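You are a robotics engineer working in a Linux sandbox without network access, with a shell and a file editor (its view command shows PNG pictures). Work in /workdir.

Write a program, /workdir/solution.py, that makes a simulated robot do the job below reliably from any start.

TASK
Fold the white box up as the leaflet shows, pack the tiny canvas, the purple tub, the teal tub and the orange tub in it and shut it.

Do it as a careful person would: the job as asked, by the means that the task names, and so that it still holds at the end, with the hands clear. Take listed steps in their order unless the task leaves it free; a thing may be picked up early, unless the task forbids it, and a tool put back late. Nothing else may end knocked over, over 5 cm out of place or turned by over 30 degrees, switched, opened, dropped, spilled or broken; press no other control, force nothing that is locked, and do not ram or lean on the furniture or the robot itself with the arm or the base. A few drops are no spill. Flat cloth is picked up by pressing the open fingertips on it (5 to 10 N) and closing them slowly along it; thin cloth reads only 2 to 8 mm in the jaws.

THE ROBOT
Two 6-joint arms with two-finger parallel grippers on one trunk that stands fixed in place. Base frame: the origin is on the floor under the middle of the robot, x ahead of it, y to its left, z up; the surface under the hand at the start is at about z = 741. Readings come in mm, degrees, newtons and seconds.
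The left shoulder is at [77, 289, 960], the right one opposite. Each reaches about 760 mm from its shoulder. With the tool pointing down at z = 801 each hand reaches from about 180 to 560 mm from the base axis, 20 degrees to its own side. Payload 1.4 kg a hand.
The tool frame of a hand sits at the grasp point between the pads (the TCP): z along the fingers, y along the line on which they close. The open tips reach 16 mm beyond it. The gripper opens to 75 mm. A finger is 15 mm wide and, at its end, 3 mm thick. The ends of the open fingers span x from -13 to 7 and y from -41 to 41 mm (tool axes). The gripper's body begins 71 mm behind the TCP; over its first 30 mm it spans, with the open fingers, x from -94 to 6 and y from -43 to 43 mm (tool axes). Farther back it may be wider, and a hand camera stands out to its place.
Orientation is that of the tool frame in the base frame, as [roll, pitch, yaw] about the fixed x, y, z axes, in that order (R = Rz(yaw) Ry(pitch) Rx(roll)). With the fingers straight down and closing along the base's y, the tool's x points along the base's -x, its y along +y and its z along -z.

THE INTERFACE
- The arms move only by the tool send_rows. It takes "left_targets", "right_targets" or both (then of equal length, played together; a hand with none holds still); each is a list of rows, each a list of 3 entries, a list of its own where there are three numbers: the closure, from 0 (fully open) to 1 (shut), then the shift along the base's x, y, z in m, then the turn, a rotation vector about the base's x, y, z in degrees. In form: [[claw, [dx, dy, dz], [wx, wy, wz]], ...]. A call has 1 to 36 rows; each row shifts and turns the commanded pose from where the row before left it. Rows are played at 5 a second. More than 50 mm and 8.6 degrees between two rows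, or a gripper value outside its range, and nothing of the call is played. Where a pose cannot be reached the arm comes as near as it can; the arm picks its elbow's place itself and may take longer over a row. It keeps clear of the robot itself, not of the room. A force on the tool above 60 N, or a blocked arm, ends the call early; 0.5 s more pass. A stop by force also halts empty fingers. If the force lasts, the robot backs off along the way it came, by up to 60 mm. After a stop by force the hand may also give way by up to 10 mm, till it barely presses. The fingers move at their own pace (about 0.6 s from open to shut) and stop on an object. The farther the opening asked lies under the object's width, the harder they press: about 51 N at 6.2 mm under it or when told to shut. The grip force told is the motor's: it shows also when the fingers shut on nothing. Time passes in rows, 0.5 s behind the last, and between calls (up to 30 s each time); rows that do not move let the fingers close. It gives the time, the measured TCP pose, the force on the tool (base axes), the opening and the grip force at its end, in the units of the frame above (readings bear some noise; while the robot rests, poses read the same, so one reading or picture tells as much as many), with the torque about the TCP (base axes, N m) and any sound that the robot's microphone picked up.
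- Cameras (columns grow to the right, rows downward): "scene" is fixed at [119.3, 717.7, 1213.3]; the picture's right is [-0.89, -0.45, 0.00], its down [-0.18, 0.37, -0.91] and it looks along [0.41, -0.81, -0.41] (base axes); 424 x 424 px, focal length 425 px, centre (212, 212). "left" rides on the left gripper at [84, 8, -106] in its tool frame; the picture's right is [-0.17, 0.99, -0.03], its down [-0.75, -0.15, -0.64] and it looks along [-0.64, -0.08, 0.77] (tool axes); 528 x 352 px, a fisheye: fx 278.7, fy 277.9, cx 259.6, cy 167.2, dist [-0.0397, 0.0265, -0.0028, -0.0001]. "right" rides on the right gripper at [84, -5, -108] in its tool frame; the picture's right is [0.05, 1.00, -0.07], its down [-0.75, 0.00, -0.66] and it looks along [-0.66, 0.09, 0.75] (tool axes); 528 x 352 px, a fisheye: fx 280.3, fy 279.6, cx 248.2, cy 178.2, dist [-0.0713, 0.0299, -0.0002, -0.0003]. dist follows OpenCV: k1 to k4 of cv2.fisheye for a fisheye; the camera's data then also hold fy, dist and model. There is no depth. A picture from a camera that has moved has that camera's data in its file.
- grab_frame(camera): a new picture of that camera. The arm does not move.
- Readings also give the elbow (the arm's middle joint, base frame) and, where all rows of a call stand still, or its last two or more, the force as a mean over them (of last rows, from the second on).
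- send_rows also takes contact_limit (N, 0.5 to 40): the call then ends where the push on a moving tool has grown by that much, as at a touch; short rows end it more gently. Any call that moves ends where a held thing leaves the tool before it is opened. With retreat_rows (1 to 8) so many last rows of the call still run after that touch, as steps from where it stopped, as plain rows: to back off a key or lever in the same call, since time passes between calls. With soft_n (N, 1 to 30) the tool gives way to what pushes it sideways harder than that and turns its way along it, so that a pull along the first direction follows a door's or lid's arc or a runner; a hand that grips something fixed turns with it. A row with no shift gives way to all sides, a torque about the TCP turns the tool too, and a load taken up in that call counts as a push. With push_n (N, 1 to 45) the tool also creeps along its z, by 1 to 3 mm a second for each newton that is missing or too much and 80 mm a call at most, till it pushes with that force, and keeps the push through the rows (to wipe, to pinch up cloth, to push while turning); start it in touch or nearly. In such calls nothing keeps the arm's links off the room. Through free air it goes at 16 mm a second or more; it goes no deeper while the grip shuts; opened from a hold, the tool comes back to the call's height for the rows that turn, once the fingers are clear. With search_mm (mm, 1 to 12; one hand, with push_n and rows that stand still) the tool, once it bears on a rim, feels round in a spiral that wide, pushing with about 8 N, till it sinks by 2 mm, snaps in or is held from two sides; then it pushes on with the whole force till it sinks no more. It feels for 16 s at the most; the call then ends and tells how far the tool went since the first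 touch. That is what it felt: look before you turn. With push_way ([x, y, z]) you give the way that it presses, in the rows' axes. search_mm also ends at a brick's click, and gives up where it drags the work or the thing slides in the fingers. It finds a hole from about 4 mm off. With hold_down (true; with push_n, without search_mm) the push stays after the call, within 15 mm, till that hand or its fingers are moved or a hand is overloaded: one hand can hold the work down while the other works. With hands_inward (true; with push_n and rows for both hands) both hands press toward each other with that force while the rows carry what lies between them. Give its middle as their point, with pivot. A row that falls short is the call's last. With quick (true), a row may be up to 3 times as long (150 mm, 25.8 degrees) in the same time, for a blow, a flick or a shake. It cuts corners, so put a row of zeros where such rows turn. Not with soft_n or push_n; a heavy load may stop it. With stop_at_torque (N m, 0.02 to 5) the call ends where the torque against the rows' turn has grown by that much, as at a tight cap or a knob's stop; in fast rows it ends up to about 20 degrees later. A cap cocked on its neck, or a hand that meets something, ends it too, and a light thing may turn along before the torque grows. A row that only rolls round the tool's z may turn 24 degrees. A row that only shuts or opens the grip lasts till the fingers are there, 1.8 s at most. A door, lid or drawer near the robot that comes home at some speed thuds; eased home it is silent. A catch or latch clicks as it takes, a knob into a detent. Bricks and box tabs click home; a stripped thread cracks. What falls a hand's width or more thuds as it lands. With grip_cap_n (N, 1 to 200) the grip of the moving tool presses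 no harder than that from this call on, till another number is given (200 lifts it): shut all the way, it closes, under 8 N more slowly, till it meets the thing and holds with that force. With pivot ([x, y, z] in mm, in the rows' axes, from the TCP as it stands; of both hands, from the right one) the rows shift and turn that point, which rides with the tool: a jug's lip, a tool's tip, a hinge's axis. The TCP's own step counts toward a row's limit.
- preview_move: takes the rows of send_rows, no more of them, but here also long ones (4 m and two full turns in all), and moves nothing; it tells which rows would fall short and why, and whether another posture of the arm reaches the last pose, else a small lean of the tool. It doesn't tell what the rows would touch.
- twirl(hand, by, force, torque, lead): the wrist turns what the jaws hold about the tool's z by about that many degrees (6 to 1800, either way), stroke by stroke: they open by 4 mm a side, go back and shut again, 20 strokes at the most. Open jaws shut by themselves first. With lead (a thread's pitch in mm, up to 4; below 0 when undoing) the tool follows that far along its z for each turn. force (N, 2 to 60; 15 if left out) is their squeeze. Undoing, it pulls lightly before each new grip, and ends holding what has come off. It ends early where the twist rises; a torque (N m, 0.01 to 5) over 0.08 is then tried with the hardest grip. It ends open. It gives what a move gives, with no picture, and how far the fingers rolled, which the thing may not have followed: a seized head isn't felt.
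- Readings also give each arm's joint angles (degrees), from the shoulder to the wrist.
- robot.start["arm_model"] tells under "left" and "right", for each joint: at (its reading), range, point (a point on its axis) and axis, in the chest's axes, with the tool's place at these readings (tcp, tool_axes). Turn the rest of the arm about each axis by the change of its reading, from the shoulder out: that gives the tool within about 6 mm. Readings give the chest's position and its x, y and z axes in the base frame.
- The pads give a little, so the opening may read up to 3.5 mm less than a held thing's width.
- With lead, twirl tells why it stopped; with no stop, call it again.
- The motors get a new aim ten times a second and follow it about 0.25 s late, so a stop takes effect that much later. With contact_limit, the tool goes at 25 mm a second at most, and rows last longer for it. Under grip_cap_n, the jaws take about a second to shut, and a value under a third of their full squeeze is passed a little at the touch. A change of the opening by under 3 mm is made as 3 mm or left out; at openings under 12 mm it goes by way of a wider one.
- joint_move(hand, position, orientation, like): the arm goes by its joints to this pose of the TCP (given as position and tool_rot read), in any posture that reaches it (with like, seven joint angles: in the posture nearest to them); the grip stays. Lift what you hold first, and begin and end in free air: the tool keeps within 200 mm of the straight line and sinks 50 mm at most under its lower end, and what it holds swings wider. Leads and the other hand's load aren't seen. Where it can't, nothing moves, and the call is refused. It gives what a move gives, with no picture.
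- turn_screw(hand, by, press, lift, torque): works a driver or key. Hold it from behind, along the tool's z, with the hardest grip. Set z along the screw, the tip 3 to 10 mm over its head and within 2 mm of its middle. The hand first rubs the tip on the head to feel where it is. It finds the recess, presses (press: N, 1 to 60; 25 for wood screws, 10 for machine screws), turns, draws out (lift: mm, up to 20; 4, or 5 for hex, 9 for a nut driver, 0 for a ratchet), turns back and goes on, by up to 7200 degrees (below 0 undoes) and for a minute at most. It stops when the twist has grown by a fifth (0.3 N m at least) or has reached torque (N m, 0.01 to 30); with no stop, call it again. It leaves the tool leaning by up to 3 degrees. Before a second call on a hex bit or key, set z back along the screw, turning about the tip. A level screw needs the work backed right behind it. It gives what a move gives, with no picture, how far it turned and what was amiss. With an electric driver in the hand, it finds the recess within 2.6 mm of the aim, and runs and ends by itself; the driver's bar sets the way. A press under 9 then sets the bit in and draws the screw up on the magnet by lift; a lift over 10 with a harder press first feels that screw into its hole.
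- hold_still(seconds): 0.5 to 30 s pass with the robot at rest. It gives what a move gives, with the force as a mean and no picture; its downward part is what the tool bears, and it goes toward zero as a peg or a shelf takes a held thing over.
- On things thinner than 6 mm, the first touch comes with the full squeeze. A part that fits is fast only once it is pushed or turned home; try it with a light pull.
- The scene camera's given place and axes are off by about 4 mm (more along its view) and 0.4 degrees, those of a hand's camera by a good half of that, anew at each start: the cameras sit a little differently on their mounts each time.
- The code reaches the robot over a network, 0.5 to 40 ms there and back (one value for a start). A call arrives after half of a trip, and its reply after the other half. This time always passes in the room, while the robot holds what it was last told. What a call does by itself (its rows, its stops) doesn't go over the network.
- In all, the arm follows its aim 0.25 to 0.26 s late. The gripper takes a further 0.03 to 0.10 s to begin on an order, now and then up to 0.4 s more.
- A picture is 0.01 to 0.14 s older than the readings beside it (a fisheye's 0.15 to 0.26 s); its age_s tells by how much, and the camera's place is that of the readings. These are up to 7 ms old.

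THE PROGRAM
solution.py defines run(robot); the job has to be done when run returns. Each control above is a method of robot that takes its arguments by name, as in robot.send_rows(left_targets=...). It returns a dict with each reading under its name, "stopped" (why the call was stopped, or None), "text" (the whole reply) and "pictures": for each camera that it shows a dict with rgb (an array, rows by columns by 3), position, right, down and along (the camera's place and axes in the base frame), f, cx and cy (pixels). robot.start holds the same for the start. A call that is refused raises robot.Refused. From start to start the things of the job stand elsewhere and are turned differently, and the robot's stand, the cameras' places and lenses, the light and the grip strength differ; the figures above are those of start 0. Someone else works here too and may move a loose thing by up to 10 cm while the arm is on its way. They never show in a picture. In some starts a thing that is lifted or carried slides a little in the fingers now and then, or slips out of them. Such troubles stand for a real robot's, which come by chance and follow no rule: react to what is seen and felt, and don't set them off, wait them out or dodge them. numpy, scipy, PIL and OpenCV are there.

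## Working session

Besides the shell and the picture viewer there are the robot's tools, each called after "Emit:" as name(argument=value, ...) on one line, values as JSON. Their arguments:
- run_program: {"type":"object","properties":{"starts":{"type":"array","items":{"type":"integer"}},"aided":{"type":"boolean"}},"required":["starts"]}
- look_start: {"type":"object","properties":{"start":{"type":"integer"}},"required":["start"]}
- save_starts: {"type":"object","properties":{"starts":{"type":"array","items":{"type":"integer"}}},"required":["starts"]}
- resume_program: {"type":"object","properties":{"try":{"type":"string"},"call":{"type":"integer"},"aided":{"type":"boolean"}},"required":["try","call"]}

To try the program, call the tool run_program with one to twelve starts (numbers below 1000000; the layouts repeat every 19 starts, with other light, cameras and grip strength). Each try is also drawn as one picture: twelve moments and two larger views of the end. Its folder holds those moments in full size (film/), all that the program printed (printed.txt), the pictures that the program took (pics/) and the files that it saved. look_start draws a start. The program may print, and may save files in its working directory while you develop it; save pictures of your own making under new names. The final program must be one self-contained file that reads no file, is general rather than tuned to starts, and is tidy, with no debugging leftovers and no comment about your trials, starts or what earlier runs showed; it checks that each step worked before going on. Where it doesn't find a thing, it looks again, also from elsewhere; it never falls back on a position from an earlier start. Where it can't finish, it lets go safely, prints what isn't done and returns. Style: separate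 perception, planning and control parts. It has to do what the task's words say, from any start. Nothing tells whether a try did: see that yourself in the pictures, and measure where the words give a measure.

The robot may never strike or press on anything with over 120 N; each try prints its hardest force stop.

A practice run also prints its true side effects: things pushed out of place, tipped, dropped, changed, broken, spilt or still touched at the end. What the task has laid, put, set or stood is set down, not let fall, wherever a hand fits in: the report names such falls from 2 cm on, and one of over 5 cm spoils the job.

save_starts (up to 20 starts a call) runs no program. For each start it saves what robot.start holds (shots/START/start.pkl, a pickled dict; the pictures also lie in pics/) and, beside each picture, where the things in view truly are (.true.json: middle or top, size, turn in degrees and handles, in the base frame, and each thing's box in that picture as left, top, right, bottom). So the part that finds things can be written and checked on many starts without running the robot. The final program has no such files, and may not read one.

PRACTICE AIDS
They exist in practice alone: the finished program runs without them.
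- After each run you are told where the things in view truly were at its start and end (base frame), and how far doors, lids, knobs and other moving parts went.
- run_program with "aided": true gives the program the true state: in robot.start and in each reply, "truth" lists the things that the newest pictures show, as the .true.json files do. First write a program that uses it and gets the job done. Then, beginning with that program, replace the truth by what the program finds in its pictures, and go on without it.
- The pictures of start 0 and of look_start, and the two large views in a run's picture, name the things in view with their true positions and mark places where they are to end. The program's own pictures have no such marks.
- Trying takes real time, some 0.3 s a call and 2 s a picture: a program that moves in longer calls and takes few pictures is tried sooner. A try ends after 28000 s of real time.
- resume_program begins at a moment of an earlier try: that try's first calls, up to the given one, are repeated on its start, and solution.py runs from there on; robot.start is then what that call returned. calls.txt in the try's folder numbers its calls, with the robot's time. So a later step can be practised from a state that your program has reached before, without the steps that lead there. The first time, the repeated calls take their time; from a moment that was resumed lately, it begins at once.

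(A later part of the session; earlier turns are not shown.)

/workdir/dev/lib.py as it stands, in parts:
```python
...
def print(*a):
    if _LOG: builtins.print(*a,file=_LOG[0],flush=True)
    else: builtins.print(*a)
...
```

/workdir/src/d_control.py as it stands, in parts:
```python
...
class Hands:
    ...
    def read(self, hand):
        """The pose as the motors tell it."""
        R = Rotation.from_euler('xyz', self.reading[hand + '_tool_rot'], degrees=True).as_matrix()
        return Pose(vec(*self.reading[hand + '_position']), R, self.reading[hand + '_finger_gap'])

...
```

Emit:
run_program(starts=[1,2,7,9,15], aided=true)

```text
start 1: the program ran to its end; ended at 316 s after 201 calls; force stops 0; side effects: none; picture: runs/065_start1/film.png
truly, at the start (base frame, mm): white box middle [263.0, 86.0, 751.0], turned -176.0 degrees; tiny canvas middle [532.0, -3.0, 758.0], turned -102.0 degrees; white box inside top [263.0, 84.0, 752.0], turned -176.0 degrees; purple tub middle [451.0, 254.0, 764.0], turned -33.0 degrees; teal tub middle [555.0, -86.0, 764.0], turned -154.0 degrees; orange tub middle [428.0, 118.0, 764.0], turned 31.0 degrees; white box inner wall middle [250.0, 247.0, 751.0], turned to -0.0 degrees (shut 90.0, open 0.0); white box lid middle [279.0, -122.0, 751.0], turned to 0.0 degrees (shut 90.0, open 0.0); white box wall top middle [253.0, 219.0, 751.0], turned to -0.0 degrees (shut 90.0, open 0.0); white box left lid wing middle [382.0, -117.0, 751.0], turned to 0.0 degrees (shut 90.0, open 0.0); white box left front ear middle [366.0, 200.0, 751.0], turned to -0.0 degrees (shut 90.0, open 0.0); white box front wall middle [255.0, 191.0, 751.0], turned to -0.0 degrees (shut 90.0, open 0.0); white box back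 wall middle [271.0, -20.0, 751.0], turned to -0.0 degrees (shut 90.0, open 0.0); white box left back ear middle [382.0, -11.0, 751.0], turned to 0.0 degrees (shut 90.0, open 0.0); white box lid flap middle [286.0, -219.0, 751.0], turned to 0.0 degrees (shut 90.0, open 0.0); white box right lid wing middle [176.0, -133.0, 751.0], turned to 0.0 degrees (shut 90.0, open 0.0)
truly, at the end (base frame, mm): white box middle [351.0, 68.0, 751.0], turned -178.0 degrees; tiny canvas middle [597.0, -215.0, 758.0], turned -171.0 degrees; white box inside top [351.0, 67.0, 752.0], turned -178.0 degrees; purple tub middle [478.0, -359.0, 764.0], turned -96.0 degrees; teal tub middle [524.0, -286.0, 764.0], turned -176.0 degrees; orange tub middle [606.0, -323.0, 764.0], turned -20.0 degrees; white box left side middle [453.0, 72.0, 771.0], turned to 51.1 degrees (shut 90.0, open 0.0); white box left back ear middle [458.0, -33.0, 771.0], turned to 0.0 degrees (shut 90.0, open 0.0); white box left front ear middle [449.0, 179.0, 771.0], turned to 0.0 degrees (shut 90.0, open 0.0); white box back wall middle [356.0, -38.0, 751.0], turned to -0.1 degrees (shut 90.0, open 0.0); white box front wall middle [347.0, 173.0, 751.0], turned to 0.3 degrees (shut 90.0, open 0.0); white box lid middle [360.0, -140.0, 751.0], turned to 0.0 degrees (shut 90.0, open 0.0); white box left lid wing middle [463.0, -139.0, 751.0], turned to 0.1 degrees (shut 90.0, open 0.0); white box lid flap middle [364.0, -238.0, 751.0], turned to 0.0 degrees (shut 90.0, open 0.0); white box wall top middle [345.0, 202.0, 751.0], turned to -0.0 degrees (shut 90.0, open 0.0); white box right lid wing middle [257.0, -148.0, 751.0], turned to 0.3 degrees (shut 90.0, open 0.0)
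truly, parts that move: white box inner wall turns from 90 (shut) to 0 (open) degrees: -0 at the start, -0 to -0 on the way, -0 at the end; white box lid turns from 90 (shut) to 0 (open) degrees: 0 at the start, -0.2 to 0.2 on the way, 0 at the end; white box wall top turns from 90 (shut) to 0 (open) degrees: -0 at the start, -0 to -0 on the way, -0 at the end; white box left lid wing turns from 90 (shut) to 0 (open) degrees: 0 at the start, 0 to 0.1 on the way, 0.1 at the end; white box left front ear turns from 90 (shut) to 0 (open) degrees: -0 at the start, -0 to -0 on the way, 0 at the end; white box front wall turns from 90 (shut) to 0 (open) degrees: -0 at the start, -0 to 0.9 on the way, 0.3 at the end; white box back wall turns from 90 (shut) to 0 (open) degrees: -0 at the start, -1 to -0 on the way, -0.1 at the end; white box left back ear turns from 90 (shut) to 0 (open) degrees: 0 at the start, 0 to 0 on the way, 0 at the end

start 2: the program ran to its end; ended at 540 s after 315 calls; force stops 0; side effects: none; picture: runs/065_start2/film.png
truly, at the start (base frame, mm): white box middle [409.0, 265.0, 750.0], turned -171.0 degrees; tiny canvas middle [602.0, -67.0, 758.0], turned -103.0 degrees; white box inside top [409.0, 264.0, 751.0], turned -171.0 degrees; purple tub middle [611.0, 159.0, 765.0], turned -58.0 degrees; teal tub middle [610.0, 218.0, 765.0], turned -6.0 degrees; orange tub middle [647.0, 41.0, 765.0], turned 143.0 degrees; white box right side middle [298.0, 248.0, 750.0], turned to -0.0 degrees (shut 90.0, open 0.0); white box right front ear middle [282.0, 353.0, 750.0], turned to -0.0 degrees (shut 90.0, open 0.0); white box right back ear middle [314.0, 144.0, 750.0], turned to 0.0 degrees (shut 90.0, open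 0.0); white box right lid wing middle [338.0, 40.0, 750.0], turned to 0.0 degrees (shut 90.0, open 0.0); white box front wall middle [393.0, 369.0, 750.0], turned to -0.0 degrees (shut 90.0, open 0.0); white box wall top middle [389.0, 397.0, 750.0], turned to -0.0 degrees (shut 90.0, open 0.0); white box back wall middle [424.0, 160.0, 750.0], turned to -0.0 degrees (shut 90.0, open 0.0); white box lid flap middle [454.0, -37.0, 750.0], turned to 0.0 degrees (shut 90.0, open 0.0); white box inner wall middle [384.0, 425.0, 750.0], turned to -0.0 degrees (shut 90.0, open 0.0); white box lid middle [440.0, 59.0, 750.0], turned to 0.0 degrees (shut 90.0, open 0.0)
truly, at the end (base frame, mm): white box middle [383.0, 66.0, 751.0], turned -170.0 degrees; tiny canvas middle [622.0, -177.0, 758.0], turned -168.0 degrees; white box inside top [383.0, 65.0, 752.0], turned -170.0 degrees; purple tub middle [611.0, 159.0, 765.0], turned -58.0 degrees; teal tub middle [610.0, 218.0, 765.0], turned -6.0 degrees; orange tub middle [607.0, -274.0, 765.0], turned 116.0 degrees; white box lid middle [417.0, -139.0, 750.0], turned to 0.3 degrees (shut 90.0, open 0.0); white box right front ear middle [314.0, 135.0, 776.0], turned to 86.4 degrees (shut 90.0, open 0.0); white box back wall middle [400.0, -38.0, 751.0], turned to -0.4 degrees (shut 90.0, open 0.0); white box right side middle [298.0, 52.0, 777.0], turned to 90.0 degrees (shut 90.0, open 0.0); white box front wall middle [365.0, 170.0, 751.0], turned to 0.6 degrees (shut 90.0, open 0.0); white box right lid wing middle [317.0, -160.0, 751.0], turned to 0.4 degrees (shut 90.0, open 0.0); white box right back ear middle [338.0, -20.0, 776.0], turned to 89.7 degrees (shut 90.0, open 0.0); white box wall top middle [361.0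, 198.0, 751.0], turned to 0.6 degrees (shut 90.0, open 0.0); white box left front ear middle [428.0, 156.0, 779.0], turned to 82.8 degrees (shut 90.0, open 0.0); white box left back ear middle [455.0, -1.0, 779.0], turned to 88.0 degrees (shut 90.0, open 0.0)
truly, parts that move: white box right side turns from 90 (shut) to 0 (open) degrees: -0 at the start, -0 to 153.3 on the way, 90 at the end; white box right front ear turns from 90 (shut) to 0 (open) degrees: -0 at the start, -29.5 to 157.5 on the way, 86.4 at the end; white box right back ear turns from 90 (shut) to 0 (open) degrees: 0 at the start, -30.2 to 163.8 on the way, 89.7 at the end; white box right lid wing turns from 90 (shut) to 0 (open) degrees: 0 at the start, 0 to 0.4 on the way, 0.4 at the end; white box front wall turns from 90 (shut) to 0 (open) degrees: -0 at the start, -7.1 to 1.8 on the way, 0.6 at the end; white box wall top turns from 90 (shut) to 0 (open) degrees: -0 at the start, -1 to 5.4 on the way, 0.6 at the end; white box back wall turns from 90 (shut) to 0 (open) degrees: -0 at the start, -7.5 to 1.9 on the way, -0.4 at the end; white box lid flap turns from 90 (shut) to 0 (open) degrees: 0 at the start, 0 to 0 on the way, 0 at the end

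start 7: the program ran to its end; ended at 589 s after 346 calls; force stops 0; side effects: kit box is still touched; picture: runs/065_start7/film.png
truly, at the start (base frame, mm): white box middle [257.0, -149.0, 743.0], turned 143.0 degrees; tiny canvas middle [497.0, -185.0, 751.0], turned 129.0 degrees; white box inside top [257.0, -150.0, 744.0], turned 143.0 degrees; purple tub middle [473.0, 0.0, 756.0], turned -131.0 degrees; teal tub middle [590.0, 111.0, 756.0], turned -110.0 degrees; orange tub middle [528.0, 29.0, 756.0], turned -56.0 degrees; white box inner wall middle [355.0, -20.0, 743.0], turned to -0.0 degrees (shut 90.0, open 0.0); white box right front ear middle [233.0, 3.0, 743.0], turned to -0.0 degrees (shut 90.0, open 0.0); white box wall top middle [338.0, -42.0, 743.0], turned to -0.0 degrees (shut 90.0, open 0.0); white box left side middle [347.0, -217.0, 743.0], turned to -0.0 degrees (shut 90.0, open 0.0); white box front wall middle [321.0, -65.0, 743.0], turned to -0.0 degrees (shut 90.0, open 0.0); white box left back ear middle [283.0, -300.0, 743.0], turned to 0.0 degrees (shut 90.0, open 0.0); white box back wall middle [194.0, -234.0, 743.0], turned to -0.0 degrees (shut 90.0, open 0.0); white box left front ear middle [411.0, -132.0, 743.0], turned to -0.0 degrees (shut 90.0, open 0.0); white box right side middle [168.0, -82.0, 743.0], turned to -0.0 degrees (shut 90.0, open 0.0); white box left lid wing middle [212.0, -380.0, 743.0], turned to 0.0 degrees (shut 90.0, open 0.0)
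truly, at the end (base frame, mm): white box middle [344.0, 58.0, 743.0], turned -169.0 degrees; tiny canvas middle [451.0, -387.0, 751.0], turned 167.0 degrees; white box inside top [344.0, 57.0, 744.0], turned -169.0 degrees; purple tub middle [558.0, 225.0, 756.0], turned -104.0 degrees; teal tub middle [590.0, 111.0, 756.0], turned -110.0 degrees; orange tub middle [337.0, -397.0, 756.0], turned -110.0 degrees; white box right back ear middle [302.0, -29.0, 768.0], turned to 89.3 degrees (shut 90.0, open 0.0); white box back wall middle [364.0, -46.0, 743.0], turned to 0.0 degrees (shut 90.0, open 0.0); white box left back ear middle [418.0, -8.0, 770.0], turned to 86.5 degrees (shut 90.0, open 0.0); white box right side middle [260.0, 42.0, 769.0], turned to 91.3 degrees (shut 90.0, open 0.0); white box inner wall middle [313.0, 217.0, 748.0], turned to 10.9 degrees (shut 90.0, open 0.0); white box left side middle [429.0, 75.0, 769.0], turned to 87.1 degrees (shut 90.0, open 0.0); white box wall top middle [318.0, 190.0, 743.0], turned to 1.0 degrees (shut 90.0, open 0.0); white box right front ear middle [273.0, 125.0, 768.0], turned to 86.6 degrees (shut 90.0, open 0.0); white box front wall middle [323.0, 162.0, 743.0], turned to 0.0 degrees (shut 90.0, open 0.0); white box left front ear middle [385.0, 149.0, 770.0], turned to 82.5 degrees (shut 90.0, open 0.0)
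truly, parts that move: white box inner wall turns from 90 (shut) to 0 (open) degrees: -0 at the start, -0 to 33.9 on the way, 10.9 at the end; white box right front ear turns from 90 (shut) to 0 (open) degrees: -0 at the start, -35.9 to 157.8 on the way, 86.6 at the end; white box wall top turns from 90 (shut) to 0 (open) degrees: -0 at the start, -0.5 to 10.4 on the way, 1 at the end; white box left side turns from 90 (shut) to 0 (open) degrees: -0 at the start, -0 to 156 on the way, 87.1 at the end; white box front wall turns from 90 (shut) to 0 (open) degrees: -0 at the start, -1.5 to 1.5 on the way, 0 at the end; white box left back ear turns from 90 (shut) to 0 (open) degrees: 0 at the start, -40.6 to 155.5 on the way, 86.5 at the end; white box back wall turns from 90 (shut) to 0 (open) degrees: -0 at the start, -6.3 to 0.8 on the way, 0 at the end; white box left front ear turns from 90 (shut) to 0 (open) degrees: -0 at the start, -40 to 149 on the way, 82.5 at the end

start 9: the program ran to its end; ended at 951 s after 585 calls; force stops 0; side effects: kit box front is still touched; picture: runs/065_start9/film.png
truly, at the start (base frame, mm): white box middle [419.0, 12.0, 746.0], turned 170.0 degrees; tiny canvas middle [665.0, -50.0, 753.0], turned -134.0 degrees; white box inside top [419.0, 11.0, 747.0], turned 170.0 degrees; purple tub middle [759.0, 263.0, 759.0], turned 113.0 degrees; teal tub middle [639.0, 116.0, 759.0], turned -141.0 degrees; orange tub middle [629.0, 188.0, 759.0], turned 175.0 degrees; white box right front ear middle [328.0, 136.0, 746.0], turned to -0.0 degrees (shut 90.0, open 0.0); white box inner wall middle [447.0, 172.0, 746.0], turned to -0.0 degrees (shut 90.0, open 0.0); white box wall top middle [443.0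, 144.0, 746.0], turned to -0.0 degrees (shut 90.0, open 0.0); white box front wall middle [438.0, 116.0, 746.0], turned to -0.0 degrees (shut 90.0, open 0.0); white box right back ear middle [291.0, -72.0, 746.0], turned to 0.0 degrees (shut 90.0, open 0.0); white box right side middle [309.0, 31.0, 746.0], turned to -0.0 degrees (shut 90.0, open 0.0); white box right lid wing middle [282.0, -179.0, 746.0], turned to 0.0 degrees (shut 90.0, open 0.0); white box back wall middle [401.0, -92.0, 746.0], turned to -0.0 degrees (shut 90.0, open 0.0); white box left front ear middle [548.0, 98.0, 746.0], turned to -0.0 degrees (shut 90.0, open 0.0); white box lid middle [384.0, -193.0, 746.0], turned to -0.0 degrees (shut 90.0, open 0.0)
truly, at the end (base frame, mm): white box middle [389.0, 62.0, 746.0], turned -177.0 degrees; tiny canvas middle [419.0, 33.0, 755.0], turned -176.0 degrees; white box inside top [389.0, 61.0, 747.0], turned -177.0 degrees; purple tub middle [418.0, 92.0, 761.0], turned 124.0 degrees; teal tub middle [358.0, 92.0, 761.0], turned -69.0 degrees; orange tub middle [346.0, 30.0, 761.0], turned 69.0 degrees; white box wall top middle [385.0, 139.0, 798.0], turned to 85.9 degrees (shut 90.0, open 0.0); white box front wall middle [385.0, 142.0, 772.0], turned to 89.5 degrees (shut 90.0, open 0.0); white box inner wall middle [385.0, 137.0, 772.0], turned to 93.3 degrees (shut 90.0, open 0.0); white box left side middle [475.0, 66.0, 772.0], turned to 89.2 degrees (shut 90.0, open 0.0); white box right side middle [303.0, 58.0, 772.0], turned to 89.2 degrees (shut 90.0, open 0.0); white box right back ear middle [335.0, -18.0, 772.0], turned to 90.0 degrees (shut 90.0, open 0.0); white box left back ear middle [452.0, -13.0, 772.0], turned to 88.0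 degrees (shut 90.0, open 0.0); white box back wall middle [395.0, -43.0, 753.0], turned to 15.8 degrees (shut 90.0, open 0.0); white box lid flap middle [404.0, -232.0, 782.0], turned to 54.0 degrees (shut 90.0, open 0.0); white box right lid wing middle [316.0, -151.0, 783.0], turned to 86.3 degrees (shut 90.0, open 0.0)
truly, parts that move: white box right front ear turns from 90 (shut) to 0 (open) degrees: -0 at the start, -33.5 to 157.1 on the way, 89.6 at the end; white box inner wall turns from 90 (shut) to 0 (open) degrees: -0 at the start, -0 to 132.1 on the way, 93.3 at the end; white box wall top turns from 90 (shut) to 0 (open) degrees: -0 at the start, -3.8 to 90.1 on the way, 85.9 at the end; white box front wall turns from 90 (shut) to 0 (open) degrees: -0 at the start, -1.2 to 90.5 on the way, 89.5 at the end; white box right back ear turns from 90 (shut) to 0 (open) degrees: 0 at the start, -34.1 to 164.1 on the way, 90 at the end; white box right side turns from 90 (shut) to 0 (open) degrees: -0 at the start, -0 to 154.4 on the way, 89.2 at the end; white box right lid wing turns from 90 (shut) to 0 (open) degrees: 0 at the start, 0 to 154 on the way, 86.3 at the end; white box back wall turns from 90 (shut) to 0 (open) degrees: -0 at the start, -8.5 to 62.1 on the way, 15.8 at the end

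start 15: the program ran to its end; ended at 369 s after 229 calls; force stops 0; side effects: none; picture: runs/065_start15/film.png
truly, at the start (base frame, mm): white box middle [472.0, 23.0, 744.0], turned 175.0 degrees; tiny canvas middle [656.0, 30.0, 752.0], turned -28.0 degrees; white box inside top [472.0, 22.0, 745.0], turned 175.0 degrees; purple tub middle [658.0, -52.0, 758.0], turned 112.0 degrees; teal tub middle [659.0, -138.0, 758.0], turned -110.0 degrees; orange tub middle [662.0, 207.0, 758.0], turned -11.0 degrees; white box right front ear middle [370.0, 138.0, 744.0], turned to -0.0 degrees (shut 90.0, open 0.0); white box right back ear middle [352.0, -73.0, 744.0], turned to 0.0 degrees (shut 90.0, open 0.0); white box right lid wing middle [352.0, -179.0, 744.0], turned to 0.0 degrees (shut 90.0, open 0.0); white box right side middle [360.0, 32.0, 744.0], turned to -0.0 degrees (shut 90.0, open 0.0); white box lid middle [455.0, -184.0, 744.0], turned to 0.0 degrees (shut 90.0, open 0.0); white box back wall middle [463.0, -83.0, 744.0], turned to -0.0 degrees (shut 90.0, open 0.0); white box front wall middle [481.0, 128.0, 744.0], turned to -0.0 degrees (shut 90.0, open 0.0); white box wall top middle [483.0, 156.0, 744.0], turned to -0.0 degrees (shut 90.0, open 0.0); white box inner wall middle [486.0, 184.0, 744.0], turned to -0.0 degrees (shut 90.0, open 0.0); white box lid flap middle [447.0, -282.0, 744.0], turned to 0.0 degrees (shut 90.0, open 0.0)
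truly, at the end (base frame, mm): white box middle [413.0, 63.0, 744.0], turned 176.0 degrees; tiny canvas middle [459.0, -389.0, 752.0], turned -14.0 degrees; white box inside top [413.0, 62.0, 745.0], turned 176.0 degrees; purple tub middle [560.0, -344.0, 758.0], turned 85.0 degrees; teal tub middle [620.0, -271.0, 758.0], turned -122.0 degrees; orange tub middle [605.0, 234.0, 758.0], turned -9.0 degrees; white box right side middle [311.0, 69.0, 765.0], turned to 51.3 degrees (shut 90.0, open 0.0); white box right back ear middle [305.0, -35.0, 764.0], turned to 0.0 degrees (shut 90.0, open 0.0); white box right front ear middle [318.0, 176.0, 764.0], turned to 0.0 degrees (shut 90.0, open 0.0); white box back wall middle [406.0, -43.0, 744.0], turned to -0.3 degrees (shut 90.0, open 0.0); white box front wall middle [420.0, 168.0, 744.0], turned to 0.4 degrees (shut 90.0, open 0.0); white box lid middle [400.0, -144.0, 744.0], turned to 0.2 degrees (shut 90.0, open 0.0); white box right lid wing middle [297.0, -142.0, 744.0], turned to 0.2 degrees (shut 90.0, open 0.0); white box lid flap middle [394.0, -242.0, 744.0], turned to 0.0 degrees (shut 90.0, open 0.0); white box wall top middle [422.0, 197.0, 744.0], turned to -0.0 degrees (shut 90.0, open 0.0); white box left lid wing middle [503.0, -154.0, 744.0], turned to 0.1 degrees (shut 90.0, open 0.0)
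truly, parts that move: white box right front ear turns from 90 (shut) to 0 (open) degrees: -0 at the start, -0 to -0 on the way, 0 at the end; white box right back ear turns from 90 (shut) to 0 (open) degrees: 0 at the start, 0 to 0 on the way, 0 at the end; white box right lid wing turns from 90 (shut) to 0 (open) degrees: 0 at the start, 0 to 0.2 on the way, 0.2 at the end; white box right side turns from 90 (shut) to 0 (open) degrees: -0 at the start, -0 to 89.5 on the way, 51.3 at the end; white box lid turns from 90 (shut) to 0 (open) degrees: 0 at the start, -0.1 to 0.2 on the way, 0.2 at the end; white box back wall turns from 90 (shut) to 0 (open) degrees: -0 at the start, -1 to 0.1 on the way, -0.3 at the end; white box front wall turns from 90 (shut) to 0 (open) degrees: -0 at the start, -0 to 0.7 on the way, 0.4 at the end; white box wall top turns from 90 (shut) to 0 (open) degrees: -0 at the start, -0 to -0 on the way, -0 at the end
```

```bash
cd /workdir/dev && cat > P <<'E'
#!/bin/bash
# physical summary
./L "$@" | grep -v "^look\|^calib" | sed -E 's/\([+-][0-9]+\)//g; s/ e-?[0-9]+,-?[0-9]+//g; s/ inner=1[78][0-9]//g; s/ LOST//g; s/ t[0-9]+//; s/ +/ /g' | python3 -c "
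import sys,re
last=None
def f(m):
    global last
    p=[int(x) for x in m.groups()[1:]]; show=last is None or max(abs(a-b)*w for a,b,w in zip(p,last,(1,1,2)))>3
    if show: last=p
    return m.group(0) if show else m.group(1)
print(re.sub(r'(s\d+) (\d+),(-?\d+)/(-?\d+)',f,sys.stdin.read()).replace(' | ','|'))"
E
chmod +x P; ./P | grep -v "^make"
```

```text
== 1
fold_first_side #99|* fs l 0 0 40|s29 269,83/4|s32 fs=10|s35 260,83/3 fs=27 
draw_box #122|s38 358,63/2 fs=48|s41 fs=50|s44 fs=51|s47 fs=51|s50 fs=51 
ERR #198 k50 Trouble('the box could not be drawn to its work place') draw_box:1576
== 2
fold_first_side #78|* ns l 0 0 44|s30 399,262/8|s33 ns=16|s36 409,262/7 ns=34 
draw_box #101|s39 390,72/2 ns=49|s42 ns=50 
fold_sides #160|* ns l 0 12 44|s57|s60 ns=71|* fs l -45 0 56|s63|s66 fs=18|s69 386,68/1 fs=38|s72 fs=79|@148|@151|@153|s75 fs=90 ffe=-14 fbe=-15|@146|@148|@150|@151|s78 ns=89 nfe=-13 nbe=-13 
fold_back_ears #239|s81 fbe=88|s84 381,65/1 nbe=90 
fold_front_ears #270|* top l -35 0 52|s87|s90 inner=9|s93 374,62/8 ffe=83|s96 nfe=86 
fold_front #312|from 386,-111,798 joint,other,body,obst 56,146,122,85 54,145,134,88 50,149,151,98 44,148,172,99|to 368,20,777 joint,other,body,obst 31,18,108,14 29,3,119,33 27,5,135,45 24,17,155,65
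ERR #312 k96 Trouble('there is no free way for the right hand') fold_front:1740 hold_down:1394 press:1387 _t:1949 travel:1359
== 7
fold_first_side #94|* fs r -45 0 28|s30 266,-152/-37|s33 270,-154/-37 fs=18 
draw_box #110|s36 370,60/-1 fs=36|s39 376,62/2 fs=47 
fold_sides #167|* ns l 45 12 44|s54|s57 372,63/2 ns=18|s60 383,62/1 ns=35|s63 ns=74|* fs l 0 12 56|s66|s69 362,59/4 fs=72|@144|@147|@150|@152|s72 fs=90 ffe=-17 fbe=-17|@145|@147|@149|@150|@152|s75 ns=90 nfe=-16 nbe=-16 
fold_back_ears #250|s78 fbe=87|s81 361,54/3 nbe=90 
fold_front_ears #279|* top l -35 0 52|s84|s87 inner=1|s90 inner=0|s93 inner=12|s96 355,54/10 ffe=83|s99 350,55/11 nfe=87 
fold_front #336|s102|#343 ["left hand out of reach, approached as far as the arm can: row 17 (row 17: the arm would meet the robot's body; short by 35.0 mm and 0.0 degrees)"]
ERR #343 k102 Trouble('a move ended early: out of reach') fold_front:1744 _t:1949 travel:1360 move:428 move_both:432 play:438 _sd:1966 send:504
== 9
fold_first_side #98|* ns r 0 24 44|s27 418,13/-10|s30 412,15/-9 ns=19|s33 417,13/-9 ns=35 
draw_box #120|s36 402,62/-0 ns=47 
fold_sides #160|* ns l 0 24 44|s51|s54 ns=73|* fs l -45 0 56|s57|s60 fs=5|s63 fs=5|s66 fs=24|s69 fs=48|s72 fs=74|@142|@146|@149|@150|@152|s75 fs=90 ffe=-14 fbe=-15|@143|@145|@148|@148|@149|@151|@151|@152|s78 ns=91 nfe=-15 nbe=-15 
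fold_back_ears #262|s81 403,61/-2 fbe=88|s84 398,60/-3 nbe=91 
fold_front_ears #292|* top l -35 0 52|s87|s90 inner=7|s93 inner=8|s96 inner=17|s99 389,60/3 ffe=84|s102 nfe=86 
fold_front #354|s105|#383 ['heard: click, click']|s108 front=90 
fold_lid_flaps #393|* flap r 0 0 52|s111|s114 flap=18|s117 flap=54|* nw r -16 0 36|s120|s123 nfe=90 nw=14|s126 nw=33|s129 nw=86|* fw r 16 0 56|s132|s135 fw=20|s138 fw=86 
raise_back #472|s141 back=16 lid=-14
pack #491|s144 nfe=90|tiny r24 612,-244>415,36 c2 off 2,-2,0|purp r24 603,-136>417,97 c2 off -1,-5,0|teal l0 576,261>354,94 c0 off 3,-1,0|oran l24 625,188>345,33 c2 off 343,134,-2|oran l36 682,167>345,33 c4 off -1,-3,0
shut #575|s156 
ERR #582 k156 Trouble('the lid does not stand off the table') shut:1823 reach_under_lid:1803
== 15
fold_first_side #135|* ns r -45 24 32|s35 481,25/-4|s38 ns=14|s41 488,25/-5 ns=24 
draw_box #157|s44 421,66/-2 ns=46|s47 424,64/-4 flap=0 ns=49|s50 flap=0 ns=50|s53 419,63/-3 ns=51|s56 ns=51 
ERR #226 k56 Trouble('the box could not be drawn to its work place') draw_box:1576
```

```bash
cd /workdir; ls; ls dev; wc -l src/*; ls runs | tail -8
```

```text
__pycache__
dev
pics
runs
shots
solution.py
src
start0
v
CAL.pkl
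L
P
cal.pkl
calib0.py
cam.py
coll.py
dr
dry.py
dry2.py
dry3.py
e1.py
e2.py
e3.py
e4.py
e5.py
e6.py
e7.py
f.py
fit0.py
g.py
h.py
k1.py
k2.py
k3.py
kin.py
l
lg
lib.py
m1.py
m10.py
m11.py
m12.py
m13.py
m2.py
m3.py
m4.py
m5.py
m6.py
m7.py
m8.py
m9.py
mk
mk.sh
model0.py
mx
n.py
o.py
off.py
p.py
q1.py
rs
sheet.py
stub.py
sub.py
t1.py
t2.py
t3.py
t4.py
t5.py
t6.py
t7.py
t8.py
tb.py
tc
top.py
tr
x1.py
x2.py
x3.py
x4.py
x_front.py
x_lid.py
y.py
z.py
   99 src/a_geom.py
  157 src/b_arm.py
  136 src/c_box.py
  112 src/d_control.py
  340 src/e_sight.py
  121 src/f_things.py
  110 src/g_plan.py
  115 src/h_layout.py
  144 src/i_folds.py
  511 src/j_job.py
 1845 total
064_start11
064_start2
064_start4
065_start1
065_start15
065_start2
065_start7
065_start9
```

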